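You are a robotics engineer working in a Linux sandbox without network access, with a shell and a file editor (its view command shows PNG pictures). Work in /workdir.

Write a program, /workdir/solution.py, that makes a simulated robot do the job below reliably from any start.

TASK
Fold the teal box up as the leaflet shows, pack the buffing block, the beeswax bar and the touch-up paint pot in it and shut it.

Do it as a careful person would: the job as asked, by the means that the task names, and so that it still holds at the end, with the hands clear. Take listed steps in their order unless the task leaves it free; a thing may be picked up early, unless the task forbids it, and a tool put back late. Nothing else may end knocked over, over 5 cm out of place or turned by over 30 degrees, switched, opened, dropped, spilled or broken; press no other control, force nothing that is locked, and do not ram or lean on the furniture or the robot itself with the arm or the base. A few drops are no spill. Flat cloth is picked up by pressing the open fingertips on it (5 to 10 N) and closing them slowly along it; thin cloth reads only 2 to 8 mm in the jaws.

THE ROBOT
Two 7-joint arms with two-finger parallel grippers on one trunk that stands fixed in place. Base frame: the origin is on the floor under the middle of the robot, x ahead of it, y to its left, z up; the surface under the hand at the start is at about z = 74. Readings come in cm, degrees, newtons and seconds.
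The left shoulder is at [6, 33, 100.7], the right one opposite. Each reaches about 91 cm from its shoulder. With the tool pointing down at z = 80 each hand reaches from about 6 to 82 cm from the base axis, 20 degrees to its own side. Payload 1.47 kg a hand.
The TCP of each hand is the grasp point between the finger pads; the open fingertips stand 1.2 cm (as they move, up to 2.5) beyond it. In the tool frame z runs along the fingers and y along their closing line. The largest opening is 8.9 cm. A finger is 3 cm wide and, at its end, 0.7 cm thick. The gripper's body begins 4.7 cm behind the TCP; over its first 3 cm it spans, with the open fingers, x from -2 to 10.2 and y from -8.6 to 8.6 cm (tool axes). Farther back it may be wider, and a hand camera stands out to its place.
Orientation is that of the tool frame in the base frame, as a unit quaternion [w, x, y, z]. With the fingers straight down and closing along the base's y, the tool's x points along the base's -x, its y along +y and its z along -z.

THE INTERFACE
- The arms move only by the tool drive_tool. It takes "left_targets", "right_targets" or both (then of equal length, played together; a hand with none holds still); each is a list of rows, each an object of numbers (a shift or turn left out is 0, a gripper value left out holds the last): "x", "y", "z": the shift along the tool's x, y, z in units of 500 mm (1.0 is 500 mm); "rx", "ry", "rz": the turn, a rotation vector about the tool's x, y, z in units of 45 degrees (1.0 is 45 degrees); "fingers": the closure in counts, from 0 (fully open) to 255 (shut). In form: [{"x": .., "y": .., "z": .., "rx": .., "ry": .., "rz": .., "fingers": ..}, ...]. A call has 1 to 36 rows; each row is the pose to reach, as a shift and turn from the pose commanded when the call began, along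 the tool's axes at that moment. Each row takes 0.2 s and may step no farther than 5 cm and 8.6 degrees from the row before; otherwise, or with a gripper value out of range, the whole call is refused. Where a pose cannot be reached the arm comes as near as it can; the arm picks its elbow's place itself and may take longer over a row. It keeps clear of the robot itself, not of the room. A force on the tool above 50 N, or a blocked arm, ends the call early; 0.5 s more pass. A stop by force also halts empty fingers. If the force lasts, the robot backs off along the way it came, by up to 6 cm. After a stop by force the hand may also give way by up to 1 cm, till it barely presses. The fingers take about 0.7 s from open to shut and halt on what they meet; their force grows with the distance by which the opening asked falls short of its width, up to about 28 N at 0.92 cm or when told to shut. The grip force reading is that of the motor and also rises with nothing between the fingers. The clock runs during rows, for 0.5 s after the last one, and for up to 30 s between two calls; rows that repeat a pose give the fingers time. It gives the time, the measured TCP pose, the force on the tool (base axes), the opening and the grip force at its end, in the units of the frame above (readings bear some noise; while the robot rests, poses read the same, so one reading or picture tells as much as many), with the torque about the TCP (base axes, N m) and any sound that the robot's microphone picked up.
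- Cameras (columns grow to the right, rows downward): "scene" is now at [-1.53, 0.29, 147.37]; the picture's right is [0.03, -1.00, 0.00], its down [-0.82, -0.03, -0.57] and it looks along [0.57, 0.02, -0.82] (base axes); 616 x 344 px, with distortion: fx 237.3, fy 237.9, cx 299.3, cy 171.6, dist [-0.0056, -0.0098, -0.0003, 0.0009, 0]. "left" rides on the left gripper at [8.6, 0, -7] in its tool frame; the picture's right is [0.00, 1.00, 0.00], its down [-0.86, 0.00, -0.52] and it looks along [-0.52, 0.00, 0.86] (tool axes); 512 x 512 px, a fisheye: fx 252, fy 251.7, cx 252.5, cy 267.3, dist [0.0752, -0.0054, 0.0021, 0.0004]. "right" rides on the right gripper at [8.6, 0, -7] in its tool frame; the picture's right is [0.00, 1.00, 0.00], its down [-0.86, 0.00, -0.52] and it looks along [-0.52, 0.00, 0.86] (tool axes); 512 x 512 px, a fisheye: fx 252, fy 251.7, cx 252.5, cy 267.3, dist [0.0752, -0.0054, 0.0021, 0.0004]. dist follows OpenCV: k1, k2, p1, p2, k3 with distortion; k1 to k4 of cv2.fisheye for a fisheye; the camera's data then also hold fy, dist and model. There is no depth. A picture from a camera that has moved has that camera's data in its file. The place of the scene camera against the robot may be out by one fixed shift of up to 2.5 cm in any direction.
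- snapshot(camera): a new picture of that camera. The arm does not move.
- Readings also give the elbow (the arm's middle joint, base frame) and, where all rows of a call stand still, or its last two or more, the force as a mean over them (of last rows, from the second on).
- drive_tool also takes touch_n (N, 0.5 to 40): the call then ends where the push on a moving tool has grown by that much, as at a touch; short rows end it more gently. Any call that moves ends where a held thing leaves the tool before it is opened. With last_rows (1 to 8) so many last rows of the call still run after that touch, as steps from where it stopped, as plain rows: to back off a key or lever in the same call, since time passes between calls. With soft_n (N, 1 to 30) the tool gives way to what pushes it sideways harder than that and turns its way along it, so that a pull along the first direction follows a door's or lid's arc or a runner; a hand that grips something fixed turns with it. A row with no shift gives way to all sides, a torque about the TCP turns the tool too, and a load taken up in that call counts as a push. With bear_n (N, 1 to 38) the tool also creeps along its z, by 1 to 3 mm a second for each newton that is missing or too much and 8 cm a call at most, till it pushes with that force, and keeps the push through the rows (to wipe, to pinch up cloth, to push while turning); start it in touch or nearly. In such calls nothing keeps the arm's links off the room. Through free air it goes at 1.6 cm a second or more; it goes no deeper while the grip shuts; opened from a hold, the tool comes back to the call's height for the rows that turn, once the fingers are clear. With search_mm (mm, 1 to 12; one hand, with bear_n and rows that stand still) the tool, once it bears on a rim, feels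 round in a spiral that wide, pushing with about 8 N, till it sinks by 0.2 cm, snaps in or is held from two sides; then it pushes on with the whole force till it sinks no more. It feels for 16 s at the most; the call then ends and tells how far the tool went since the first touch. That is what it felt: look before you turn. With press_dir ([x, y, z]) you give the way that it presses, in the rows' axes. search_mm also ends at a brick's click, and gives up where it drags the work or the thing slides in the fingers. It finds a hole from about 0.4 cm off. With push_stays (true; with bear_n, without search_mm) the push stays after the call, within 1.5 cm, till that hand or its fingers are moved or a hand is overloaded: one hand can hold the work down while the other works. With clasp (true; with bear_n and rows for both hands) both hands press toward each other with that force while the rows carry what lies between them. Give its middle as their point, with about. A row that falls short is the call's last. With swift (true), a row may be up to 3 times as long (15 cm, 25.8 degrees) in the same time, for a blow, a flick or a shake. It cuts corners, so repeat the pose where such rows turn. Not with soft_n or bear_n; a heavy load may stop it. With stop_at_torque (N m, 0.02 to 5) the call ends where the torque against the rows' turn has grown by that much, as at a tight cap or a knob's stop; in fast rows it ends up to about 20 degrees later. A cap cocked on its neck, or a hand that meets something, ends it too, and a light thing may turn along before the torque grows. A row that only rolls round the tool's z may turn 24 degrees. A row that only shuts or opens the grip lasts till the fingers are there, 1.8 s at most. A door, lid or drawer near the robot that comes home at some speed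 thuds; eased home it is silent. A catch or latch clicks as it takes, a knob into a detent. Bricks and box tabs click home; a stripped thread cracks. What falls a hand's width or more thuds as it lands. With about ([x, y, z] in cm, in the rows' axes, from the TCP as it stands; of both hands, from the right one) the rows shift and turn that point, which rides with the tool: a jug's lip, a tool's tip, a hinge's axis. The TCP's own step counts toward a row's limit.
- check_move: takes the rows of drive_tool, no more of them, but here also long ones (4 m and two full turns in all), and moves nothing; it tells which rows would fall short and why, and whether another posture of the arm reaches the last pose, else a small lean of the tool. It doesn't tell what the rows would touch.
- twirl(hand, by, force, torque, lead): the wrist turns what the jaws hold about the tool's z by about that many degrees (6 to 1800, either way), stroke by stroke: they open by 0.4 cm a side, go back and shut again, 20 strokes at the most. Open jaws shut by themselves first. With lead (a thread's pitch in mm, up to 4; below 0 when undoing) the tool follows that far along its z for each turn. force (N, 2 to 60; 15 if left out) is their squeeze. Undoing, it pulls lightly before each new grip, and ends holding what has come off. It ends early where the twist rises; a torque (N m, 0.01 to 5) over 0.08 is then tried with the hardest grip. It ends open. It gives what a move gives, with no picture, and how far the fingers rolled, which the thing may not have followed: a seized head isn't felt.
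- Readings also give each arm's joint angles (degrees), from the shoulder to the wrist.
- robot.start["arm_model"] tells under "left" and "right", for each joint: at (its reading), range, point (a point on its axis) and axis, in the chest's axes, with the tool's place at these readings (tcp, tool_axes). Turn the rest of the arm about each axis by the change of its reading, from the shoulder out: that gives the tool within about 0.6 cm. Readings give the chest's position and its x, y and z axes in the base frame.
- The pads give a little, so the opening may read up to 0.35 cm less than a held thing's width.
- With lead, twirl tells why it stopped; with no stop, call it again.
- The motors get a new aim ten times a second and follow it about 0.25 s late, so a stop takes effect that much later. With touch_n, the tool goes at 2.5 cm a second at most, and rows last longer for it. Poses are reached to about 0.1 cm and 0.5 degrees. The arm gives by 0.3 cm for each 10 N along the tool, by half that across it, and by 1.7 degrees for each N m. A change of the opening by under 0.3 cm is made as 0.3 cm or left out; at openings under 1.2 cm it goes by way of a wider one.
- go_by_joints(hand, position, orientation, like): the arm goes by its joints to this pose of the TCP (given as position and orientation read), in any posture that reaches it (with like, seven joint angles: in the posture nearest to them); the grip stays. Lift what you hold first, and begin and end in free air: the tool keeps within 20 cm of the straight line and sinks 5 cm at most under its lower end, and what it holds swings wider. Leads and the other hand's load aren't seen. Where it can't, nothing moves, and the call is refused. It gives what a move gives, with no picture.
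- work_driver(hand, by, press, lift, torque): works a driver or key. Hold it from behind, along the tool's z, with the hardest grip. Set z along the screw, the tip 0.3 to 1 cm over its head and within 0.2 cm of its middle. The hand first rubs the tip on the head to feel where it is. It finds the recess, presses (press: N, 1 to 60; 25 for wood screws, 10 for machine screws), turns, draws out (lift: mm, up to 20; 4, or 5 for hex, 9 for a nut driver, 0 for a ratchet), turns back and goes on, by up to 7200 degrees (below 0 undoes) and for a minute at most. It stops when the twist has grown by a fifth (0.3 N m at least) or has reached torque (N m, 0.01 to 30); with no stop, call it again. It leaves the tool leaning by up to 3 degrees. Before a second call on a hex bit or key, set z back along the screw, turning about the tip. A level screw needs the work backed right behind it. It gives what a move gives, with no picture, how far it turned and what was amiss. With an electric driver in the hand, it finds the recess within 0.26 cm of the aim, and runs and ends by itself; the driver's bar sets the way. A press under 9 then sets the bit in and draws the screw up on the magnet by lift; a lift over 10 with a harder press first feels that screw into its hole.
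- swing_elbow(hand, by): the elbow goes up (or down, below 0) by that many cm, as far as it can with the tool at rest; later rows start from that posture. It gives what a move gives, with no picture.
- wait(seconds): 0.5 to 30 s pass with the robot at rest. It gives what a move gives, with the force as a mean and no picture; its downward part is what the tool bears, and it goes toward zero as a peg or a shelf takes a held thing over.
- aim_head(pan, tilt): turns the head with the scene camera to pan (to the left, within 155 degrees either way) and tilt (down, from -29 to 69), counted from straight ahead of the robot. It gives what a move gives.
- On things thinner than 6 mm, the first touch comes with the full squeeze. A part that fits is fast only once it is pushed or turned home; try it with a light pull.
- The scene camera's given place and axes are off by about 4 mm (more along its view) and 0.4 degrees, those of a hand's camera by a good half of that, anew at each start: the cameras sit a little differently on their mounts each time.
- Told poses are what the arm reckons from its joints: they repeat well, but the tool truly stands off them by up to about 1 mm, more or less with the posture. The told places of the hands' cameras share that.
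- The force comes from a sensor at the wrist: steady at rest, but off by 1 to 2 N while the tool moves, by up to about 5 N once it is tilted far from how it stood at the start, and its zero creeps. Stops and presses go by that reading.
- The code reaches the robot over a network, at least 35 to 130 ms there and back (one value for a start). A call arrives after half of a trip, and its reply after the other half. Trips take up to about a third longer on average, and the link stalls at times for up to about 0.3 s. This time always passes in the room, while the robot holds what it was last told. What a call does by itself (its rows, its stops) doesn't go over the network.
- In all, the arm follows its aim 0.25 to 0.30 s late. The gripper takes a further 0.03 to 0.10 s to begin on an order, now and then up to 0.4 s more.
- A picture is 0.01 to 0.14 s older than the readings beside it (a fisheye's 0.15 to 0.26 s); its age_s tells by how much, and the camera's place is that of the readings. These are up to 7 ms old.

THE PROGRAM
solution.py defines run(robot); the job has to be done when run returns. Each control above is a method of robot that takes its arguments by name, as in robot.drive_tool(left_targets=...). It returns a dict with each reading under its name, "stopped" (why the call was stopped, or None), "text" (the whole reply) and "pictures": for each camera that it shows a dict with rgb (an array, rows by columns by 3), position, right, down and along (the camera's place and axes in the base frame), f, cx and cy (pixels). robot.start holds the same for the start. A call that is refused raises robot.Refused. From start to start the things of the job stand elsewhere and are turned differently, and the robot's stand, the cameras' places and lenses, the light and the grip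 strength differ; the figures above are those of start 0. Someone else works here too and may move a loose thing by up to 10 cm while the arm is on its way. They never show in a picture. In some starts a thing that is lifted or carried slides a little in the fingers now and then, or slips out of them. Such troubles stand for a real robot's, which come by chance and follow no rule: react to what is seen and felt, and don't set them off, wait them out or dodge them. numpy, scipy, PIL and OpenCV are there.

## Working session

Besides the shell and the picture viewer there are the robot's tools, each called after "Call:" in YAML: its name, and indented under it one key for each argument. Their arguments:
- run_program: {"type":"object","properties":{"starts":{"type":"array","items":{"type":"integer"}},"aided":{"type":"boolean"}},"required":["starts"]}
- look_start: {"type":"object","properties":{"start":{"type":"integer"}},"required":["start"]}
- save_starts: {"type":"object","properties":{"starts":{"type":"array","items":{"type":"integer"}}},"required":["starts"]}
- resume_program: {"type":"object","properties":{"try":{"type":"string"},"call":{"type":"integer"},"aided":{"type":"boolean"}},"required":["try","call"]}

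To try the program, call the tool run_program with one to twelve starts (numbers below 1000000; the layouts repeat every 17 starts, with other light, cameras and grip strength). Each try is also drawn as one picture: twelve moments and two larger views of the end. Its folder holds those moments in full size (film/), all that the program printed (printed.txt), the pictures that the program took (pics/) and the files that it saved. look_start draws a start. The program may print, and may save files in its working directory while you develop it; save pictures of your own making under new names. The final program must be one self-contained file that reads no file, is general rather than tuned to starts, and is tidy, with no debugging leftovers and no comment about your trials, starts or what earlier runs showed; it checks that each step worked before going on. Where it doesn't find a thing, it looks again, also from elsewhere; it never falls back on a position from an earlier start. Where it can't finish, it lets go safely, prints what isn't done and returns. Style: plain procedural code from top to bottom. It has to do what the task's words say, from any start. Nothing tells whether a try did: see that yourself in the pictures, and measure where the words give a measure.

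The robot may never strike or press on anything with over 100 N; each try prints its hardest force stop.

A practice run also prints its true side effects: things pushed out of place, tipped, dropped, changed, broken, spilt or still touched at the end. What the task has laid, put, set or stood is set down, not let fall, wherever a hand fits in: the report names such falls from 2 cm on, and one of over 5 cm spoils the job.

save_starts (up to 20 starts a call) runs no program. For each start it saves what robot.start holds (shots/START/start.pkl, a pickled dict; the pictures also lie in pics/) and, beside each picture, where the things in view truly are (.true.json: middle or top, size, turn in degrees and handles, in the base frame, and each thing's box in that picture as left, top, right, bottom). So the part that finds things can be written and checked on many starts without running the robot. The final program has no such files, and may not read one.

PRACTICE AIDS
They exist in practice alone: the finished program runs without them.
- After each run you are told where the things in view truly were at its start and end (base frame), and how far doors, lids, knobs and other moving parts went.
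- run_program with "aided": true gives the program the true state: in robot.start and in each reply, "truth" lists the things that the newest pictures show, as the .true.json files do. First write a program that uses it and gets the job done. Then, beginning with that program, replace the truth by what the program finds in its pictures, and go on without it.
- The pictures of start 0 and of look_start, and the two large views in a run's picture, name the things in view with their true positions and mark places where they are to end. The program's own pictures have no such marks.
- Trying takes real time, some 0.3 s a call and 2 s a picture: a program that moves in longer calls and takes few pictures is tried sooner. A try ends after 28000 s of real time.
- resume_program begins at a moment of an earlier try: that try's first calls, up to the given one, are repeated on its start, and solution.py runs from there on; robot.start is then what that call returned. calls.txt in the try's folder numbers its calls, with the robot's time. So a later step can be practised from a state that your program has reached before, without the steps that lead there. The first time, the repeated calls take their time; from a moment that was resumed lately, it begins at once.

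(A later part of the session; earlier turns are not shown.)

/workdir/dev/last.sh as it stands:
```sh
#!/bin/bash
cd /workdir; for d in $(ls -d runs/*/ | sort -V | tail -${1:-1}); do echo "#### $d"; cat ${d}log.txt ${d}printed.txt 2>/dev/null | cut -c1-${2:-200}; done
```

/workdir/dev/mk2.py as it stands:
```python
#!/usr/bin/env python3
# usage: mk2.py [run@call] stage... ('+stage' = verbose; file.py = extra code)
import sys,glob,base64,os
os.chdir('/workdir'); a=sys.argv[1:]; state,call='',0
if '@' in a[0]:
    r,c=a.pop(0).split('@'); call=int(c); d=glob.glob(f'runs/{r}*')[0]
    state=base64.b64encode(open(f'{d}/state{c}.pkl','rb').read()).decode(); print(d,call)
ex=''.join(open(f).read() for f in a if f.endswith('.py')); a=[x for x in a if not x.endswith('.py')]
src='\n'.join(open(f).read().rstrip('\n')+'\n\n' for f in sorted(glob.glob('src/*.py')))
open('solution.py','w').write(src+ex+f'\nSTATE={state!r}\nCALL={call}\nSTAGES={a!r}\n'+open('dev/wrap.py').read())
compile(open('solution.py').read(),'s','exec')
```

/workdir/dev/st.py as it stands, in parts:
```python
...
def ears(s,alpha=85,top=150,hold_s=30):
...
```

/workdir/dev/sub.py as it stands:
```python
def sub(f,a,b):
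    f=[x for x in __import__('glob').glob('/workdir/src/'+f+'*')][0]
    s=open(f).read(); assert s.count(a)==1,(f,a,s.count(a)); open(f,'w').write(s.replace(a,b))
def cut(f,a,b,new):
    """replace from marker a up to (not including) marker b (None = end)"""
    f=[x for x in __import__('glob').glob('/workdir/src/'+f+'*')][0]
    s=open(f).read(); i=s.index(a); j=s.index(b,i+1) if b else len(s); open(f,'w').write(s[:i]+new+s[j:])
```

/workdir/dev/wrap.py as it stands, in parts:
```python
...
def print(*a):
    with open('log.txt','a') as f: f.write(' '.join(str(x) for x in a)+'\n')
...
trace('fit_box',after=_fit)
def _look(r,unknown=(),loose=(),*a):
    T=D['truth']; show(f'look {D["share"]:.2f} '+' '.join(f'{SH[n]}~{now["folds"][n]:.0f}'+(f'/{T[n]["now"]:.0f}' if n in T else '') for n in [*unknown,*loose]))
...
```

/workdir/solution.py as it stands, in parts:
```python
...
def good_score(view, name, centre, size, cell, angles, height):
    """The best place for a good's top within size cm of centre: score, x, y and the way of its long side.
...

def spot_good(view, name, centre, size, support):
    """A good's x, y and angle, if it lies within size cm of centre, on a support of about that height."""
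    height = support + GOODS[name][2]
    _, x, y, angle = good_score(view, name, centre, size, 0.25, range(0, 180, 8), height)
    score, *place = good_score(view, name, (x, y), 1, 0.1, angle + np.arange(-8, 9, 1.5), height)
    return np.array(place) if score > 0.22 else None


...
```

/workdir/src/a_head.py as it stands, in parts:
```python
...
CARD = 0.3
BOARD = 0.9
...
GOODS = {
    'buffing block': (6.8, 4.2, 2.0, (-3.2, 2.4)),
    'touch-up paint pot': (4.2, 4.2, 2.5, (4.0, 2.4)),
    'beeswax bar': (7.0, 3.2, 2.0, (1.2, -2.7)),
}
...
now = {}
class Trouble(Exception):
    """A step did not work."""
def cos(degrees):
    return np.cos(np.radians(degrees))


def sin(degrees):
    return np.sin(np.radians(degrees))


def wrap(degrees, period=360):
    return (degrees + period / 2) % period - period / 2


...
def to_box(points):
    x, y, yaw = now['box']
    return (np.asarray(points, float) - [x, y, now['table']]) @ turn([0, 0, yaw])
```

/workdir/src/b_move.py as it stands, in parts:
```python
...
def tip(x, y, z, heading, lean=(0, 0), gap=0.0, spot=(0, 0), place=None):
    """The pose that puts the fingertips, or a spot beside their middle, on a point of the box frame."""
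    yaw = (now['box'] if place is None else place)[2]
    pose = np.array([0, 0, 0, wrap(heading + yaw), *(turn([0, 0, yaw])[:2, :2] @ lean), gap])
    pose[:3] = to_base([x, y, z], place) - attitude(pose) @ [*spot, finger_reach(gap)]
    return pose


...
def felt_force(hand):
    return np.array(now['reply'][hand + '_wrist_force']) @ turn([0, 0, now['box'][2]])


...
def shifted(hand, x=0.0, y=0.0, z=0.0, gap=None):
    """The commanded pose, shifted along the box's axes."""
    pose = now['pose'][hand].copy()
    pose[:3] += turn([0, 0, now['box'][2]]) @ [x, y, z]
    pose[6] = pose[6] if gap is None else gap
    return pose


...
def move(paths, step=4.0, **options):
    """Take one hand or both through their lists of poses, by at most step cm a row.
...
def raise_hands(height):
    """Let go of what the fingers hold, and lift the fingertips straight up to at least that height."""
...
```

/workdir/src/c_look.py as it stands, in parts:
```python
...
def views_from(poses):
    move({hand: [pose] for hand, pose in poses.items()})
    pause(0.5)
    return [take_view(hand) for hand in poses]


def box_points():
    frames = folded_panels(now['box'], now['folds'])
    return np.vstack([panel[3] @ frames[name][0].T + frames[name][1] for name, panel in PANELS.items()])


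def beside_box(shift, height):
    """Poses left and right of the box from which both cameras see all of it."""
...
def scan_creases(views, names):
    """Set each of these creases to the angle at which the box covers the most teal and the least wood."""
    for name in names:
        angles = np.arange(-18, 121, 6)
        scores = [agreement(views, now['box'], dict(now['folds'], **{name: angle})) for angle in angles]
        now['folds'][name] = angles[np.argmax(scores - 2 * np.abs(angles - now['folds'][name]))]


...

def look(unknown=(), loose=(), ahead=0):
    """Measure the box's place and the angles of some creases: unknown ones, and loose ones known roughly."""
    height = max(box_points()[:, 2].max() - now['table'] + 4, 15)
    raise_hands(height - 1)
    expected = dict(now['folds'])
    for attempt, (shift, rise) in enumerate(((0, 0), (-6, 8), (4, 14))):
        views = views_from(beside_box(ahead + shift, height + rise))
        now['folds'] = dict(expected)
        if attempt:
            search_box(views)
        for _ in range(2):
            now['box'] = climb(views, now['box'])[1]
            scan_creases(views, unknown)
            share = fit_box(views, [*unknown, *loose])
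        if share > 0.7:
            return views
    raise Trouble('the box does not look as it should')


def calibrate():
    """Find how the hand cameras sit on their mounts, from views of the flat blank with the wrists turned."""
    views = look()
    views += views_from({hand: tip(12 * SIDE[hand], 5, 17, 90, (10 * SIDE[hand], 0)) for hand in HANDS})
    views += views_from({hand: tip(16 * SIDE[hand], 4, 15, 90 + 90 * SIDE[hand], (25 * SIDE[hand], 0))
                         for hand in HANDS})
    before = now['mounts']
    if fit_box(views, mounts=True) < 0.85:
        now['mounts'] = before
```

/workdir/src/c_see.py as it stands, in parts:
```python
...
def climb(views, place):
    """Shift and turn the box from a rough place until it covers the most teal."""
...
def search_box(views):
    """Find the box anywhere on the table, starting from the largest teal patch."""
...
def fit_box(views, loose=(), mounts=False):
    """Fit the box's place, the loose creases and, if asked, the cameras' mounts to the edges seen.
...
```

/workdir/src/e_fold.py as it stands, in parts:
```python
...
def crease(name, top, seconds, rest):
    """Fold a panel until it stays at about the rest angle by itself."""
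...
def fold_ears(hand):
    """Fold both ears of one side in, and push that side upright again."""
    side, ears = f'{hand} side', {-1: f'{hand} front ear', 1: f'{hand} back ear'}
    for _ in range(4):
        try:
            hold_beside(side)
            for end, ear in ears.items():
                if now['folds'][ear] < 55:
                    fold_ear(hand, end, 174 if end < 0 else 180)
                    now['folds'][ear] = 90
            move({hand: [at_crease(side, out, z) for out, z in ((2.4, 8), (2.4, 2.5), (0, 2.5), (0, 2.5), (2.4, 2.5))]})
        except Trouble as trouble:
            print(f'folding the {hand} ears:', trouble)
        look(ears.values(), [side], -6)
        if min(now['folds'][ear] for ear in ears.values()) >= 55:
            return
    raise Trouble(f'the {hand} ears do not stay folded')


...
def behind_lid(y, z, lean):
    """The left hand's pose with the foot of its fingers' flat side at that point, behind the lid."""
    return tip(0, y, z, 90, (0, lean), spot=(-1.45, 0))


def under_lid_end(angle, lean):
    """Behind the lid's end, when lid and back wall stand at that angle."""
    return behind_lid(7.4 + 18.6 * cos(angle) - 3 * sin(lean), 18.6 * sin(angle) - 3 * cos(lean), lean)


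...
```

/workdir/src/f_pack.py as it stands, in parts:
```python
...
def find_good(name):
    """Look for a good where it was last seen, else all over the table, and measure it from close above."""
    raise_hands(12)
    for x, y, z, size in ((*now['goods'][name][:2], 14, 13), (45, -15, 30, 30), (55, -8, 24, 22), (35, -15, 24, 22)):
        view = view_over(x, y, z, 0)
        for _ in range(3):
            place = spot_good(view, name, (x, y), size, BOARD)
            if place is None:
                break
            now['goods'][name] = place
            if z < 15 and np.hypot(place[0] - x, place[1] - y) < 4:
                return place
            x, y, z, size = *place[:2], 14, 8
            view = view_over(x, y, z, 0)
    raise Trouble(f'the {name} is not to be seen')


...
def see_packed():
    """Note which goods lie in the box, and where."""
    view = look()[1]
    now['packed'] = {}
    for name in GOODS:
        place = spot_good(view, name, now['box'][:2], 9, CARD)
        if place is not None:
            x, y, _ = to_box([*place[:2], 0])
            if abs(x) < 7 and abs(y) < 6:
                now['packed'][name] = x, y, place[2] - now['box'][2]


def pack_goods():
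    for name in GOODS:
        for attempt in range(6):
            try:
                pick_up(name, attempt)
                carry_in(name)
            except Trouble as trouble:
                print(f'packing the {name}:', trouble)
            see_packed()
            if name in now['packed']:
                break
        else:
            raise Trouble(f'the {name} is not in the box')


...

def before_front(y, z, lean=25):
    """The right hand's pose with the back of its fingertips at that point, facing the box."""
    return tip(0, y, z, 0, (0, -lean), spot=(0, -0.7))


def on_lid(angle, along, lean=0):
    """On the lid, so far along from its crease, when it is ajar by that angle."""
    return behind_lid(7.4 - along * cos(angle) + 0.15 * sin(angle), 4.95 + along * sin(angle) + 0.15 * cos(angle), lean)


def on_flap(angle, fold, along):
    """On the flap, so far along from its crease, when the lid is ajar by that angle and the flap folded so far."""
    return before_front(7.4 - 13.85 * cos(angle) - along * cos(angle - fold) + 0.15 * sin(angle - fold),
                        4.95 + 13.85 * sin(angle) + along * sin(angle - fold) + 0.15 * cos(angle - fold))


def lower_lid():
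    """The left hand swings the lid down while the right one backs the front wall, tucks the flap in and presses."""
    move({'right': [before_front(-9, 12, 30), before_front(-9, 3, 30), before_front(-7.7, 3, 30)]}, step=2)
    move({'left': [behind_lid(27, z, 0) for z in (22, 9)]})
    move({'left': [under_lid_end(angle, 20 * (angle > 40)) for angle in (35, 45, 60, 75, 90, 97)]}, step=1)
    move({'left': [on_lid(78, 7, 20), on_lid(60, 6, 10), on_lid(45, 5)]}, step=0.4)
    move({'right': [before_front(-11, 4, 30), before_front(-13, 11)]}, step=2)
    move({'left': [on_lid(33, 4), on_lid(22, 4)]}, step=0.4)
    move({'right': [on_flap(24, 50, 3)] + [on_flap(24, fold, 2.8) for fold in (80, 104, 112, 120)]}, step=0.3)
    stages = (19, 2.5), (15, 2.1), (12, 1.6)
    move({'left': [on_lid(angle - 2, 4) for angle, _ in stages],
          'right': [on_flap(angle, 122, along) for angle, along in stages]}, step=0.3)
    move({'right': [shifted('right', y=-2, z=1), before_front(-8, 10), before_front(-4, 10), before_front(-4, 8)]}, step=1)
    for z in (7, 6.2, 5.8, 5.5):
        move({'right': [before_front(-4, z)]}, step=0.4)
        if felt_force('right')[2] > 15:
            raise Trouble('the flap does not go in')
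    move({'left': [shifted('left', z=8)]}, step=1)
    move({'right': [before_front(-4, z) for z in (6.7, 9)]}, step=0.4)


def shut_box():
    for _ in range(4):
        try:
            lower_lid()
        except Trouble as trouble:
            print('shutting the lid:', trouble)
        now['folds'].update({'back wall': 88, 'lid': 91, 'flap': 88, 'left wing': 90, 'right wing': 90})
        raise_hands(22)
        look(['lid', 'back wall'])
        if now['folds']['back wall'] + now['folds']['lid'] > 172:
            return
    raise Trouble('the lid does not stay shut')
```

```bash
cd /workdir; dev/last.sh 1 230
```

```text
#### runs/065_start0/
266 find buffing block (52.1,-25.9,28.5) true (52.1,-26.0,75.9,29.0,0.0)
267 pick_up    LS=90 RS=90 LB=91 RB=91 FW=89 WT=84 IW=95 BW=43 LID=8 LW=94 RW=103 FL=60 r:(12.3,-41.7,4.0)F(0,0,-0)o=6.56
268 pick_up    r:(12.1,-41.7,0.9)F(-0,0,0)o=6.6
269 pick_up    r:(12.1,-41.8,1.2)F(0,0,0)o=4.22
270 carry_in   r:(12.1,-41.8,4.6)F(-0,0,-0)o=4.22
271 carry_in   r:(-3.2,-13.5,4.8)F(0,0,-1)o=4.22
272 carry_in   r:(-3.2,-13.6,7.0)F(0,0,-1)o=4.22
273 carry_in   r:(-3.2,2.4,7.1)F(0,0,-0)o=4.22
274 carry_in   r:(-3.1,2.4,3.7)F(-0,-0,-1)o=4.22
275 set_down   r:(-3.1,2.4,0.6)F(0,0,0)o=4.22
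276 set_down   r:(-3.1,2.4,0.9)F(-0,-0,-0)o=5.27
277 set_down   r:(-3.1,2.3,11.9)F(-0,0,-1)o=5.27
282 look 0.96 
   packed {'block': '(-3.3,2.5,-0.2)'} true {'block': '(-3.2,2.4,1.3)0t0', 't pot': '(3.1,-28.7,2.1)34t0', 'x bar': '(7.6,-35.3,1.9)40t0'}
285 find touch-up paint pot (43.0,-12.7,0.0) true (43.1,-12.8,76.1,34.0,0.0)
286 pick_up    r:(2.9,-28.6,4.0)F(0,0,0)o=6.6
287 pick_up    r:(2.9,-28.5,0.9)F(-0,0,1)o=6.6
288 pick_up    r:(3.0,-28.6,1.2)F(-0,-0,-0)o=4.15
289 carry_in   r:(2.9,-28.6,4.6)F(-0,0,-1)o=4.15
290 carry_in   r:(3.9,-13.5,4.7)F(0,0,-1)o=4.15
291 carry_in   r:(3.8,-13.6,7.1)F(0,0,-1)o=4.15
292 carry_in   r:(3.8,2.4,7.1)F(-0,0,-1)o=4.15
293 carry_in   r:(3.8,2.4,3.6)F(-0,0,-1)o=4.15
294 set_down   r:(3.9,2.4,0.6)F(0,0,-0)o=4.15
295 set_down   r:(3.9,2.4,0.9)F(0,0,-0)o=5.2
296 set_down   r:(3.8,2.3,12.0)F(0,-0,-1)o=5.17
301 look 0.98 
   packed {'block': '(-3.3,2.3,-0.2)', 't pot': '(3.8,2.4,0.3)', 'x bar': '(2.8,1.8,39.8)'} true {'block': '(-3.2,2.4,1.3)0t0', 't pot': '(3.9,2.4,1.5)34t0', 'x bar': '(7.6,-35.3,1.9)40t0'}
304 find beeswax bar (47.6,-19.3,39.5) true (47.6,-19.4,75.9,40.0,0.0)
305 pick_up    r:(7.5,-35.2,4.0)F(-0,0,-0)o=5.61
306 pick_up    r:(7.5,-35.2,0.9)F(-0,-1,1)o=5.61
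307 pick_up    r:(7.6,-35.1,1.2)F(-0,0,-0)o=3.2
308 carry_in   r:(7.6,-35.1,4.6)F(0,1,-1)o=3.2
309 carry_in   r:(1.1,-13.5,4.6)F(0,0,-1)o=3.2
310 carry_in   r:(1.0,-13.5,7.0)F(-0,0,-1)o=3.2
311 carry_in   r:(1.1,-2.7,7.0)F(-0,0,-1)o=3.2
312 carry_in   r:(1.1,-2.6,3.5)F(-0,0,-1)o=3.2
313 set_down   r:(1.1,-2.6,0.6)F(0,0,0)o=3.2
314 set_down   r:(1.1,-2.6,0.8)F(0,0,-0)o=4.22
315 set_down   r:(1.0,-2.7,12.0)F(-0,0,-1)o=4.22
320 look 0.96 
   packed {'block': '(-3.3,2.6,1.3)', 't pot': '(3.8,2.4,0.3)', 'x bar': '(1.0,-2.5,-0.2)'} true {'block': '(-3.3,2.6,1.3)1t0', 't pot': '(3.9,2.4,1.5)34t0', 'x bar': '(1.1,-2.6,1.3)0t0'}
== 320 pack_goods() t=677 cpu=3 elbow=-32
== 320 D['both']=1 t=677 cpu=0 elbow=0
321 lower_lid  l:(-0.1,19.6,21.8)F(0,0,-0) r:(-0.0,-8.5,2.6)F(-0,1,-0)
322 lower_lid  l:(-0.0,28.5,9.0)F(0,0,-0) r:(-0.0,-8.5,2.6)F(-0,0,-0)
323 lower_lid  BW=90 LID=16 off=(0.1,-0.2,0.2),0.3,t0 l:(0.0,5.5,15.1)F(1,1,-0) r:(-0.0,-8.5,2.6)F(-0,0,-0)
324 lower_lid  LID=41 off=(0.1,-0.2,0.1),0.3,t0 l:(0.0,5.4,8.7)F(1,2,3) r:(-0.0,-8.5,2.6)F(0,-1,-1)
325 lower_lid  LID=36 off=(0.1,-0.8,0.1),0.3,t0 l:(0.1,5.4,8.6)F(0,1,2) r:(-0.1,-13.8,10.6)F(-0,0,-0)
326 lower_lid  LID=58 off=(0.1,-0.8,0.1),0.3,t0 l:(0.1,5.2,6.7)F(1,1,4) r:(-0.0,-13.8,10.6)F(-0,0,-0)
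327 lower_lid  FL=124 off=(0.1,-0.8,0.1),0.3,t0 l:(0.0,5.2,6.7)F(1,3,4) r:(-0.1,-6.0,7.5)F(0,-3,0)
328 lower_lid  LID=67 off=(0.1,-0.8,0.1),0.3,t0 l:(0.1,5.0,6.2)F(-2,2,11) r:(-0.1,-6.6,5.9)F(-1,-2,-2)
329 lower_lid  LID=77 FL=70 off=(0.1,-0.8,0.1),0.3,t0 l:(-0.1,5.0,5.7)F(0,0,0) r:(-0.1,-4.8,7.8)F(1,1,1)
330 lower_lid  LID=82 FL=57 off=(0.1,-0.8,0.1),0.3,t0 l:(-0.0,4.9,5.8)F(0,0,0) r:(-0.1,-4.8,6.7)F(-0,-0,1)
331 lower_lid  LID=85 FL=41 off=(0.1,-0.8,0.1),0.3,t0 l:(-0.0,4.9,5.8)F(0,0,0) r:(-0.0,-4.8,6.1)F(-1,-1,4)
332 lower_lid  LID=88 FL=29 off=(0.1,-0.8,0.1),0.3,t0 l:(-0.0,4.9,5.8)F(-0,0,0) r:(-0.0,-4.7,5.9)F(-1,-0,6)
333 lower_lid  BW=88 LID=90 FL=14 off=(0.1,-0.8,0.1),0.3,t0 l:(-0.0,4.9,5.8)F(0,0,-0) r:(-0.0,-4.6,5.6)F(-1,1,6)
334 lower_lid  FL=10 off=(0.1,-0.8,0.1),0.3,t0 l:(-0.1,5.0,13.8)F(0,0,0) r:(-0.0,-4.6,5.5)F(-1,1,6)
335 lower_lid  LID=78 FL=34 off=(0.1,-0.8,0.1),0.3,t0 l:(-0.0,5.0,13.7)F(0,0,0) r:(-0.1,-4.8,8.8)F(-0,1,-0)
FAILED 348 Traceback (most recent call last):
  File "solution.py", line 1117, in run
    exec(stage,globals())
    ~~~~^^^^^^^^^^^^^^^^^
  File "<string>", line 1, in <module>
  File "solution.py", line 1022, in shut_box
    look(['lid', 'back wall'])
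    ~~~~^^^^^^^^^^^^^^^^^^^^^^
  File "solution.py", line 1090, in g
    r=f(*a,**k)
  File "solution.py", line 321, in look
    raise Trouble('the box does not look as it should')
<run_path>.Trouble: the box does not look as it should

[[5.4, -18.5, -1.0, 122.3, 12.1, 75.6, 91.5], [97.8, 14.7, -62.7, 95.3, 24.0, 71.7, 120.4]]
```

```bash
cd /workdir; cat > /tmp/e.py <<'EOF'
import sys; sys.path.insert(0,'dev')
from sub import *
cut('c_goods','def spot_good',None,'''def spot_goods(view, centre, size, support):
    """The x, y and angle of each good that lies within size cm of centre, on a support of about that height."""
    candidates = []
    for name, (_, _, height, _) in GOODS.items():
        _, x, y, angle = good_score(view, name, centre, size + 3, 0.25, range(0, 180, 8), support + height)
        candidates.append((*good_score(view, name, (x, y), 1, 0.1, angle + np.arange(-8, 9, 1.5), support + height), name))
    found = {}
    for score, x, y, angle, name in sorted(candidates, reverse=True):
        if score > 0.22 and all(np.hypot(x - other[0], y - other[1]) > 2.8 for other in found.values()):
            found[name] = np.array([x, y, angle])
    return {name: place for name, place in found.items() if np.linalg.norm(place[:2] - centre) < size}
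''')
sub('f_',"place = spot_good(view, name, (x, y), size, BOARD)","place = spot_goods(view, (x, y), size, BOARD).get(name)")
cut('f_',"    now['packed'] = {}\n","def pack_goods","""    now['packed'] = {}
    for name, (x, y, angle) in spot_goods(view, now['box'][:2], 9, CARD).items():
        x, y, _ = to_box([x, y, 0])
        if abs(x) < 7 and abs(y) < 6:
            now['packed'][name] = x, y, angle - now['box'][2]


""")
cut('f_','def on_lid','def on_flap','''def on_lid(angle, along=7.0):
    """The left hand's pose on the lid, so far along from its crease, when it is ajar by that angle."""
    off = 0.15 + 1.45 * abs(sin(angle - 20))
    return tip(0, 7.4 - along * cos(angle) + off * sin(angle), 4.95 + along * sin(angle) + off * cos(angle), 90, (0, 20))


''')
cut('f_','def lower_lid',None,'''def lower_lid():
    """The left hand swings the lid down while the right one backs the front wall, tucks the flap in and presses."""
    move({'right': [before_front(-10, 12, 30), before_front(-9, 3, 48), before_front(-7.7, 3, 48)]}, step=2)
    move({'left': [behind_lid(27, z, 0) for z in (22, 9)]})
    move({'left': [under_lid_end(angle, 20 * (angle > 40)) for angle in (35, 45, 60, 75, 90, 97)]}, step=1)
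    move({'left': [on_lid(70, 9), on_lid(55, 8), on_lid(40), on_lid(23)]}, step=0.5)
    move({'right': [before_front(-11, 4, 48), before_front(-12, 10.5), before_front(-9, 10.5)]}, step=2)
    move({'right': [on_flap(24, 50, 3)] + [on_flap(24, fold, 2.8) for fold in (80, 104, 112, 120)]}, step=0.3)
    stages = (19, 2.5), (15, 2.1), (12, 1.6)
    move({'left': [on_lid(angle - 1) for angle, _ in stages],
          'right': [on_flap(angle, 122, along) for angle, along in stages]}, step=0.3)
    move({'right': [shifted('right', y=-2, z=1)]}, step=0.5)
    move({'left': [on_lid(4)]}, step=0.3)
    move({'right': [before_front(-8, 9), before_front(-4.5, 9), before_front(-4.5, 7)]}, step=1)
    for z in (6.2, 5.8, 5.5):
        move({'right': [before_front(-4.5, z)]}, step=0.4)
        if felt_force('right')[2] > 15:
            raise Trouble('the flap does not go in')
    move({'left': [shifted('left', z=8)]}, step=1)
    move({'right': [before_front(-4.5, z) for z in (6.7, 9)]}, step=0.4)


def shut_box():
    shut = {'back wall': 88, 'lid': 91, 'flap': 88, 'left wing': 90, 'right wing': 90}
    sprung = dict(now['folds'], **{'back wall': 46, 'lid': 50, 'flap': 50})
    for _ in range(4):
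        try:
            lower_lid()
        except Trouble as trouble:
            print('shutting the lid:', trouble)
        look(loose=['back wall', 'lid', 'flap'], guesses=[shut, sprung, {}])
        if now['folds']['back wall'] + now['folds']['lid'] > 172:
            return
    raise Trouble('the lid does not stay shut')
''')
cut('c_look','def look(','def calibrate','''def look(unknown=(), loose=(), guesses=({},), ahead=0):
    """Measure the box's place and the angles of some creases: unknown ones, and loose ones known roughly.
    Each guess is a set of angles that the creases may have come to."""
    height = max(box_points()[:, 2].max() - now['table'] + 4, 15)
    raise_hands(height - 1)
    guesses = [dict(now['folds'], **guess) for guess in guesses]
    for attempt, (shift, rise) in enumerate(((0, 0), (-6, 8), (4, 14))):
        views = views_from(beside_box(ahead + shift, height + rise))
        fits = []
        for guess in guesses:
            now['folds'] = dict(guess)
            if attempt:
                search_box(views)
            fits.append((*climb(views, now['box']), now['folds']))
        _, now['box'], now['folds'] = max(fits, key=lambda fit: fit[0])
        for _ in range(2):
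            now['box'] = climb(views, now['box'])[1]
            scan_creases(views, unknown)
            share = fit_box(views, [*unknown, *loose])
        if share > 0.7:
            return views
    raise Trouble('the box does not look as it should')


''')
sub('e_',"look(ears.values(), [side], -6)","look(ears.values(), [side], ahead=-6)")
s=open('dev/wrap.py').read()
s=s.replace("def _look(r,unknown=(),loose=(),*a):","def _look(r,unknown=(),loose=(),*a,**k):")
open('dev/wrap.py','w').write(s)
EOF
python3 /tmp/e.py; python3 dev/mk2.py 065@320 "D['both']=1" "+shut_box()"
```

```text
runs/065_start0 320
```

Call:
resume_program:
  try: "runs/065_start0"
  call: 320
  aided: true

```text
start 0: the program ran to its end; ended at 792 s after 47 calls; force stops 3, the hardest at 55 N; side effects: none; picture: runs/066_start0/film.png
truly, at the start (base frame, cm): teal box middle [48.9, 15.1, 74.1], turned -60.0 degrees; buffing block middle [52.1, -26.0, 75.9], turned 29.0 degrees; teal box inside top [49.1, 15.2, 74.3], turned -60.0 degrees; beeswax bar middle [47.6, -19.4, 75.9], turned 40.0 degrees; touch-up paint pot middle [43.1, -12.8, 76.1], turned 34.0 degrees; teal box left side middle [43.3, 24.6, 74.1], turned to 0.0 degrees (shut 90.0, open 0.0); teal box left front ear middle [34.7, 19.6, 74.1], turned to -0.0 degrees (shut 90.0, open 0.0); teal box front wall middle [40.4, 10.1, 74.1], turned to -0.0 degrees (shut 90.0, open 0.0); teal box wall top middle [38.1, 8.7, 74.1], turned to -0.0 degrees (shut 90.0, open 0.0); teal box inner wall middle [35.7, 7.4, 74.1], turned to 0.0 degrees (shut 90.0, open 0.0); small goods board middle [47.6, -19.4, 74.4], turned 34.0 degrees; teal box left back ear middle [51.8, 29.5, 74.1], turned to 0.0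 degrees (shut 90.0, open 0.0); teal box back wall middle [57.4, 20.0, 74.1], turned to -0.0 degrees (shut 90.0, open 0.0); teal box right side middle [54.5, 5.5, 74.1], turned to 0.0 degrees (shut 90.0, open 0.0); teal box right front ear middle [45.9, 0.5, 74.1], turned to -0.0 degrees (shut 90.0, open 0.0); teal box right back ear middle [62.9, 10.5, 74.1], turned to 0.0 degrees (shut 90.0, open 0.0)
truly, at the end (base frame, cm): teal box middle [41.9, 14.0, 74.1], turned -2.0 degrees; buffing block middle [38.6, 17.3, 75.3], turned 1.0 degrees; teal box inside top [41.9, 14.2, 74.3], turned -2.0 degrees; beeswax bar middle [42.8, 11.0, 75.3], turned -2.0 degrees; touch-up paint pot middle [45.8, 16.9, 75.5], turned 32.0 degrees; teal box lid flap middle [42.1, 18.9, 92.5], turned to 31.6 degrees (shut 90.0, open 0.0); teal box lid middle [42.2, 22.4, 84.6], turned to 54.4 degrees (shut 90.0, open 0.0); teal box left lid wing middle [34.0, 20.8, 84.3], turned to 89.7 degrees (shut 90.0, open 0.0); teal box right lid wing middle [50.0, 20.3, 84.4], turned to 102.9 degrees (shut 90.0, open 0.0); teal box wall top middle [41.7, 6.9, 79.0], turned to 84.9 degrees (shut 90.0, open 0.0); teal box inner wall middle [41.7, 7.3, 76.6], turned to 94.2 degrees (shut 90.0, open 0.0); teal box front wall middle [41.6, 6.6, 76.6], turned to 89.4 degrees (shut 90.0, open 0.0); teal box back wall middle [42.3, 22.9, 76.1], turned to 52.2 degrees (shut 90.0, open 0.0); teal box left back ear middle [36.2, 21.2, 76.6], turned to 91.2 degrees (shut 90.0, open 0.0); teal box right back ear middle [48.1, 20.8, 76.5], turned to 91.2 degrees (shut 90.0, open 0.0); teal box left side middle [33.2, 14.3, 76.6], turned to 88.9 degrees (shut 90.0, open 0.0)
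truly, parts that move: teal box left side turns from 90 (shut) to 0 (open) degrees: 0 at the start, 0 to 89.9 on the way, 88.9 at the end; teal box left front ear turns from 90 (shut) to 0 (open) degrees: -0 at the start, -0 to -0 on the way, -0 at the end; teal box front wall turns from 90 (shut) to 0 (open) degrees: -0 at the start, -0 to 89.4 on the way, 89.4 at the end; teal box wall top turns from 90 (shut) to 0 (open) degrees: -0 at the start, -0 to 84.9 on the way, 84.9 at the end; teal box inner wall turns from 90 (shut) to 0 (open) degrees: 0 at the start, 0 to 94.9 on the way, 94.2 at the end; teal box left back ear turns from 90 (shut) to 0 (open) degrees: 0 at the start, 0 to 105.7 on the way, 91.2 at the end; teal box back wall turns from 90 (shut) to 0 (open) degrees: -0 at the start, -0 to 90.5 on the way, 52.2 at the end; teal box right side turns from 90 (shut) to 0 (open) degrees: 0 at the start, 0 to 90.5 on the way, 90.5 at the end
```

```bash
cd /workdir; dev/last.sh 1 230
```

```text
#### runs/066_start0/
== 320 D['both']=1 t=677 cpu=0 elbow=0
321 lower_lid  LS=90 RS=90 LB=91 RB=91 FW=89 WT=84 IW=95 BW=43 LID=8 LW=94 RW=103 FL=60 l:(-0.1,19.6,21.8)F(0,0,-0) r:(0.0,-8.2,2.5)F(0,1,-0)
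322 lower_lid  l:(-0.0,28.5,9.1)F(0,0,0) r:(-0.0,-8.3,2.5)F(-0,0,0)
323 lower_lid  BW=90 LID=15 off=(0.1,-0.4,0.2),0.3,t0 l:(0.0,5.5,15.1)F(0,1,-0) r:(-0.0,-8.3,2.5)F(0,0,-0)
324 lower_lid  LID=64 off=(0.1,-0.4,0.1),0.3,t0 l:(0.0,1.1,7.9)F(-0,1,1) r:(-0.0,-8.3,2.5)F(0,0,0)
325 lower_lid  off=(0.1,-0.4,0.1),0.3,t0 l:(0.0,1.1,7.9)F(1,1,1) r:(-0.1,-9.7,10.2)F(-0,0,0)
326 lower_lid  BW=85 LID=74 FL=89 off=(0.1,0.6,0.1),0.3,t0 l:(0.0,1.1,7.9)F(0,2,1) r:(-0.0,-5.9,7.5)F(0,-3,-0)
327 lower_lid  LID=76 FL=86 off=(0.1,0.7,0.1),0.3,t0 l:(0.1,0.7,7.3)F(-5,4,17) r:(-0.1,-6.4,6.0)F(0,1,-0)
328 lower_lid  off=(0.1,0.7,0.1),0.3,t0 l:(0.1,0.7,7.3)F(-5,5,17) r:(-0.1,-8.4,7.0)F(-0,1,-0)
329 lower_lid  BW=88 LID=86 FL=46 off=(0.2,0.7,0.1),0.3,t0 l:(0.1,0.4,6.1)F(1,-0,2) r:(-0.0,-8.4,7.0)F(0,0,-0)
330 lower_lid  off=(0.2,0.7,0.1),0.3,t0 l:(0.1,0.4,6.1)F(1,-0,4) r:(-0.0,-5.2,6.7)F(-0,0,-0)
331 lower_lid  LID=88 FL=34 off=(0.2,0.7,0.1),0.3,t0 l:(-0.0,0.5,5.9)F(0,0,0) r:(-0.1,-5.1,6.2)F(-1,-1,4)
332 lower_lid  FL=22 off=(0.2,0.7,0.1),0.3,t0 l:(0.0,0.5,6.0)F(0,0,0) r:(-0.0,-5.1,5.8)F(-2,-0,6)
333 lower_lid  LID=91 FL=9 off=(0.2,0.7,0.1),0.3,t0 l:(0.0,0.5,6.0)F(0,0,0) r:(-0.0,-5.0,5.6)F(-2,-1,7)
334 lower_lid  off=(0.2,0.7,0.1),0.3,t0 l:(-0.1,0.4,13.9)F(-0,0,0) r:(-0.0,-5.0,5.6)F(-2,-0,6)
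335 lower_lid  BW=86 LID=78 FL=30 off=(0.2,0.7,0.1),0.3,t0 l:(-0.0,0.4,13.9)F(-0,0,0) r:(-0.1,-5.2,8.7)F(-0,0,-0)
340 look 0.90 BW~50/52 LID~57/54 FL~27/32 LB=89 BW=52 LID=54
341 lower_lid  l:(-0.3,18.9,21.8)F(-0,0,-0) r:(0.0,-8.3,2.5)F(-0,0,0)
342 lower_lid  l:(0.1,28.5,9.0)F(0,0,0) r:(-0.0,-8.3,2.5)F(-0,0,-0)
343 lower_lid  BW=59 LID=58 l:(-0.0,5.4,15.1)F(0,1,0) r:(-0.0,-8.3,2.5)F(-0,0,-0)
   ! 344 stopped in row 15 (left hand): the force on the tool passed its limit at 54 N ;  (-0,2,2) (0,-2,0)
shutting the lid: a hand met something
349 look 0.92 BW~52/52 LID~54/54 FL~31/32 LB=91 BW=52 LID=54
350 lower_lid  l:(-0.8,11.4,23.8)F(-0,0,0) r:(-0.0,-8.1,2.3)F(0,0,-0)
351 lower_lid  l:(-0.0,28.5,8.9)F(0,0,0) r:(-0.1,-8.0,2.4)F(-0,0,-0)
352 lower_lid  BW=60 LID=58 l:(-0.0,5.3,15.0)F(-0,0,-0) r:(-0.1,-8.0,2.4)F(0,0,-0)
   ! 353 stopped in row 14 (left hand): the force on the tool passed its limit at 55 N ;  (0,2,2) (1,-2,0)
shutting the lid: a hand met something
358 look 0.94 BW~52/52 LID~55/54 FL~31/32 BW=52 LID=54
359 lower_lid  l:(-0.7,11.2,23.7)F(0,0,-0) r:(-0.1,-8.1,2.4)F(-0,0,-0)
360 lower_lid  l:(0.0,28.4,8.9)F(0,-0,-0) r:(-0.1,-8.1,2.4)F(-0,0,-0)
361 lower_lid  BW=60 LID=58 l:(-0.1,5.4,15.0)F(0,0,0) r:(-0.1,-8.1,2.4)F(-0,0,-0)
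   ! 362 stopped in row 14 (left hand): the force on the tool passed its limit at 53 N ;  (0,2,3) (1,-1,-1)
shutting the lid: a hand met something
367 look 0.92 BW~53/52 LID~54/54 FL~32/32 BW=52 LID=54 LW=90
FAILED 367 Traceback (most recent call last):
  File "solution.py", line 1127, in run
    exec(stage,globals())
    ~~~~^^^^^^^^^^^^^^^^^
  File "<string>", line 1, in <module>
  File "solution.py", line 1035, in shut_box
    raise Trouble('the lid does not stay shut')
<run_path>.Trouble: the lid does not stay shut

[[5.8, -23.3, -1.5, 134.7, 12.3, 68.4, 90.2], [40.3, 4.6, 5.1, 108.2, 9.5, 59.2, 130.7]]
```

```bash
cd /workdir; cat > /tmp/e.py <<'EOF'
import sys; sys.path.insert(0,'dev')
from sub import *
cut('f_','def before_front','def shut_box','''def before_front(y, z, lean):
    """The right hand's pose with the back of its fingertips at that point, facing the box."""
    return tip(0, y, z, 0, (0, -lean), spot=(0, -0.7))


def lid_point(angle, along):
    """The y and z of the lid's outside, so far from its crease, when it is ajar by that angle."""
    return np.array([7.4 - along * cos(angle) + 0.15 * sin(angle), 4.95 + along * sin(angle) + 0.15 * cos(angle)])


def astride_lid(angle, fold, along, up=0.0):
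    """The right hand's pose with one fingertip on the lid and the other on the flap, so far from its crease."""
    far = lid_point(angle, 11)
    near = lid_point(angle, 13.95) + along * np.array([-cos(fold - angle), -sin(fold - angle)])
    y, z = far - near
    return tip(0, *((far + near) / 2 + [0, up]), 0, (0, -np.degrees(np.arctan2(z, y))), np.hypot(y, z))


def swing_lid_over():
    """The left hand pushes the lid up and over from behind, while the right one backs the front wall."""
    move({'right': [before_front(-10, 12, 30), before_front(-9, 3, 48), before_front(-7.6, 3, 48)]}, step=2)
    move({'left': [behind_lid(27, z, 0) for z in (22, 9)]})
    if now['folds']['lid'] < 30:
        move({'left': [under_lid_end(angle, 20 * (angle > 40)) for angle in (35, 45, 60, 75, 85)]}, step=1)
    else:
        move({'left': [behind_lid(13, 5.5, 20), behind_lid(7.9, 5.5, 20)]}, step=1)
    move({'left': [behind_lid(*lid_point(angle, along), 20) for angle, along in ((88, 4), (65, 4), (45, 4), (23, 4))]},
         step=0.5)


def tuck_flap():
    """The right hand takes the lid over, and pinches the flap in and down while the left one backs the box."""
    move({'right': [before_front(-11, 4, 48), before_front(-13, 12, 20), astride_lid(23, 45, 3.6, 3)]}, step=2)
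    move({'right': [astride_lid(21, 45, 3.6)]}, step=0.5)
    move({'left': [behind_lid(y, z, 10) for y, z in ((6, 9), (9.5, 8), (9.5, 3.5), (7.45, 3.5))]}, step=1)
    for stage in (21, 75, 3), (21, 95, 2.8), (21, 112, 2.8), (17, 116, 2.3), (12, 118, 1.7):
        move({'right': [astride_lid(*stage)] * 2}, step=0.3)

    def on_lid(z):
        return tip(0, -3.3, z, 0, (0, -10), 5.6, (0, -2.8))
    move({'right': [on_lid(lid_point(11, 11)[1])] * 3}, step=0.5)
    for z in (6.3, 5.5, 4.9):
        move({'right': [on_lid(z)]}, step=0.3)
        if felt_force('right')[2] > 12:
            raise Trouble('the flap does not go in')
    move({'left': [shifted('left', y=2)], 'right': [on_lid(8)]}, step=0.4)


''')
sub('f_',"            lower_lid()\n","            swing_lid_over()\n            tuck_flap()\n")
EOF
python3 /tmp/e.py; python3 dev/mk2.py 065@320 "D['both']=1" "+shut_box()"
```

```text
runs/065_start0 320
```

Call:
resume_program:
  try: "runs/065_start0"
  call: 320
  aided: true

```text
start 0: the program ran to its end; ended at 723 s after 22 calls; force stops 0; side effects: none; picture: runs/067_start0/film.png
truly, at the start (base frame, cm): teal box middle [48.9, 15.1, 74.1], turned -60.0 degrees; buffing block middle [52.1, -26.0, 75.9], turned 29.0 degrees; teal box inside top [49.1, 15.2, 74.3], turned -60.0 degrees; beeswax bar middle [47.6, -19.4, 75.9], turned 40.0 degrees; touch-up paint pot middle [43.1, -12.8, 76.1], turned 34.0 degrees; teal box left side middle [43.3, 24.6, 74.1], turned to 0.0 degrees (shut 90.0, open 0.0); teal box left front ear middle [34.7, 19.6, 74.1], turned to -0.0 degrees (shut 90.0, open 0.0); teal box front wall middle [40.4, 10.1, 74.1], turned to -0.0 degrees (shut 90.0, open 0.0); teal box wall top middle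 [38.1, 8.7, 74.1], turned to -0.0 degrees (shut 90.0, open 0.0); teal box inner wall middle [35.7, 7.4, 74.1], turned to 0.0 degrees (shut 90.0, open 0.0); small goods board middle [47.6, -19.4, 74.4], turned 34.0 degrees; teal box left back ear middle [51.8, 29.5, 74.1], turned to 0.0 degrees (shut 90.0, open 0.0); teal box back wall middle [57.4, 20.0, 74.1], turned to -0.0 degrees (shut 90.0, open 0.0); teal box right side middle [54.5, 5.5, 74.1], turned to 0.0 degrees (shut 90.0, open 0.0); teal box right front ear middle [45.9, 0.5, 74.1], turned to -0.0 degrees (shut 90.0, open 0.0); teal box right back ear middle [62.9, 10.5, 74.1], turned to 0.0 degrees (shut 90.0, open 0.0)
truly, at the end (base frame, cm): teal box wall top middle [40.5, 8.1, 79.0], turned to 84.3 degrees (shut 90.0, open 0.0); teal box lid middle [40.4, 15.9, 78.9], turned to 93.3 degrees (shut 90.0, open 0.0); teal box lid flap middle [40.5, 8.9, 76.8], turned to 86.4 degrees (shut 90.0, open 0.0); teal box inner wall middle [40.5, 8.5, 76.7], turned to 94.8 degrees (shut 90.0, open 0.0); teal box front wall middle [40.5, 7.8, 76.6], turned to 89.4 degrees (shut 90.0, open 0.0); teal box left lid wing middle [32.3, 15.6, 77.0], turned to 93.8 degrees (shut 90.0, open 0.0); teal box left side middle [31.8, 15.1, 76.6], turned to 89.9 degrees (shut 90.0, open 0.0); teal box right side middle [49.0, 15.3, 76.6], turned to 90.5 degrees (shut 90.0, open 0.0); teal box back wall middle [40.4, 22.7, 76.6], turned to 87.5 degrees (shut 90.0, open 0.0); small goods board middle [47.6, -19.4, 74.4], turned 34.0 degrees
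truly, parts that move: teal box left side turns from 90 (shut) to 0 (open) degrees: 0 at the start, 0 to 89.9 on the way, 89.9 at the end; teal box left front ear turns from 90 (shut) to 0 (open) degrees: -0 at the start, -0 to -0 on the way, -0 at the end; teal box front wall turns from 90 (shut) to 0 (open) degrees: -0 at the start, -0 to 89.5 on the way, 89.4 at the end; teal box wall top turns from 90 (shut) to 0 (open) degrees: -0 at the start, -0 to 84.3 on the way, 84.3 at the end; teal box inner wall turns from 90 (shut) to 0 (open) degrees: 0 at the start, 0 to 94.9 on the way, 94.8 at the end; teal box left back ear turns from 90 (shut) to 0 (open) degrees: 0 at the start, 0 to 90.6 on the way, 89.4 at the end; teal box back wall turns from 90 (shut) to 0 (open) degrees: -0 at the start, -0 to 90.5 on the way, 87.5 at the end; teal box right side turns from 90 (shut) to 0 (open) degrees: 0 at the start, 0 to 90.5 on the way, 90.5 at the end
```

```bash
cd /workdir; dev/last.sh 1 230 | head -60
```

```text
#### runs/067_start0/
== 320 D['both']=1 t=677 cpu=0 elbow=0
321 swing_lid_ LS=90 RS=90 LB=91 RB=91 FW=89 WT=84 IW=95 BW=43 LID=8 LW=94 RW=103 FL=60 l:(-0.1,19.6,21.8)F(0,0,0) r:(0.0,-8.1,2.5)F(-0,0,-0)
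322 swing_lid_ l:(-0.0,28.5,9.0)F(0,-0,-0) r:(-0.0,-8.3,2.5)F(-0,0,0)
323 swing_lid_ BW=80 LID=12 l:(-0.0,9.4,15.2)F(1,1,-0) r:(-0.0,-8.3,2.5)F(0,0,-0)
324 swing_lid_ BW=90 LID=60 off=(0.1,-0.4,0.1),0.3,t0 l:(0.1,5.1,6.3)F(1,1,3) r:(-0.0,-8.3,2.5)F(0,-2,-0)
325 tuck_flap  off=(0.1,-0.4,0.1),0.3,t0 l:(0.0,5.1,6.2)F(1,1,3) r:(-0.1,-5.8,12.3)F(0,0,-0)o=6.12
326 tuck_flap  LID=67 off=(0.1,-0.4,0.1),0.3,t0 l:(0.0,5.1,6.1)F(0,0,-0) r:(-0.0,-6.0,8.8)F(-0,-0,1)o=6.12
327 tuck_flap  off=(0.1,-0.4,0.1),0.3,t0 l:(0.0,8.8,3.2)F(0,0,-0) r:(-0.0,-6.0,8.9)F(-0,0,0)o=6.12
328 tuck_flap  BW=88 LID=72 FL=70 off=(0.1,-0.3,0.1),0.3,t0 l:(0.0,8.9,3.2)F(0,0,-0) r:(-0.0,-5.2,8.3)F(0,0,1)o=4.73
329 tuck_flap  FL=88 off=(0.1,-0.3,0.1),0.3,t0 l:(0.0,8.9,3.2)F(0,2,-0) r:(-0.1,-4.8,8.2)F(0,-1,0)o=3.94
330 tuck_flap  BW=86 FL=106 off=(0.1,-0.3,0.1),0.3,t0 l:(0.0,9.0,3.2)F(0,3,0) r:(-0.0,-4.4,8.1)F(0,-2,1)o=3.09
331 tuck_flap  LID=77 off=(0.1,-0.3,0.1),0.3,t0 l:(0.0,9.0,3.2)F(0,3,0) r:(-0.0,-4.6,7.7)F(-0,-3,2)o=2.92
332 tuck_flap  LID=81 FL=101 off=(0.1,-0.2,0.1),0.3,t0 l:(0.0,9.0,3.2)F(1,4,-0) r:(-0.0,-4.8,6.9)F(-0,-5,2)o=2.72
333 tuck_flap  FL=92 off=(0.2,-0.7,0.1),1.3,t0 l:(0.0,8.9,3.2)F(0,0,0) r:(-0.1,-6.2,6.7)F(1,1,1)o=5.61
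334 tuck_flap  LID=86 off=(0.2,-0.7,0.1),1.3,t0 l:(0.0,8.9,3.2)F(0,0,0) r:(-0.0,-6.2,5.9)F(0,-1,2)o=5.61
335 tuck_flap  LID=90 FL=89 off=(0.2,-0.7,0.1),1.3,t0 l:(0.0,8.9,3.2)F(0,0,-0) r:(-0.0,-6.3,5.0)F(0,-0,1)o=5.61
336 tuck_flap  BW=88 LID=93 FL=86 off=(0.2,-0.7,0.1),1.3,t0 l:(0.0,8.9,3.2)F(0,0,-0) r:(-0.0,-6.2,4.4)F(-0,0,1)o=5.61
337 tuck_flap  off=(0.2,-0.7,0.1),1.3,t0 l:(0.0,10.9,3.2)F(0,0,-0) r:(-0.0,-6.2,7.5)F(-0,0,-0)o=5.61
342 look 0.97 BW~85/88 LID~91/93 FL~89/86
== 342 shut_box() t=722 cpu=0 elbow=-25
```

```bash
cd /workdir; ls runs/067*/film; python3 - <<'EOF'
import sys; sys.path.insert(0,'dev')
from sub import *
sub('f_',"(21, 75, 3), (21, 95, 2.8), (21, 112, 2.8), (17, 116, 2.3), (12, 118, 1.7)","(22, 75, 3), (22, 97, 2.8), (22, 118, 2.8), (17, 123, 2.3), (12, 123, 1.7)")
EOF
```

```text
00_677s.png
01_677s.png
02_677s.png
03_713s.png
04_713s.png
05_713s.png
06_713s.png
07_713s.png
08_713s.png
09_723s.png
10_723s.png
11_723s.png
```

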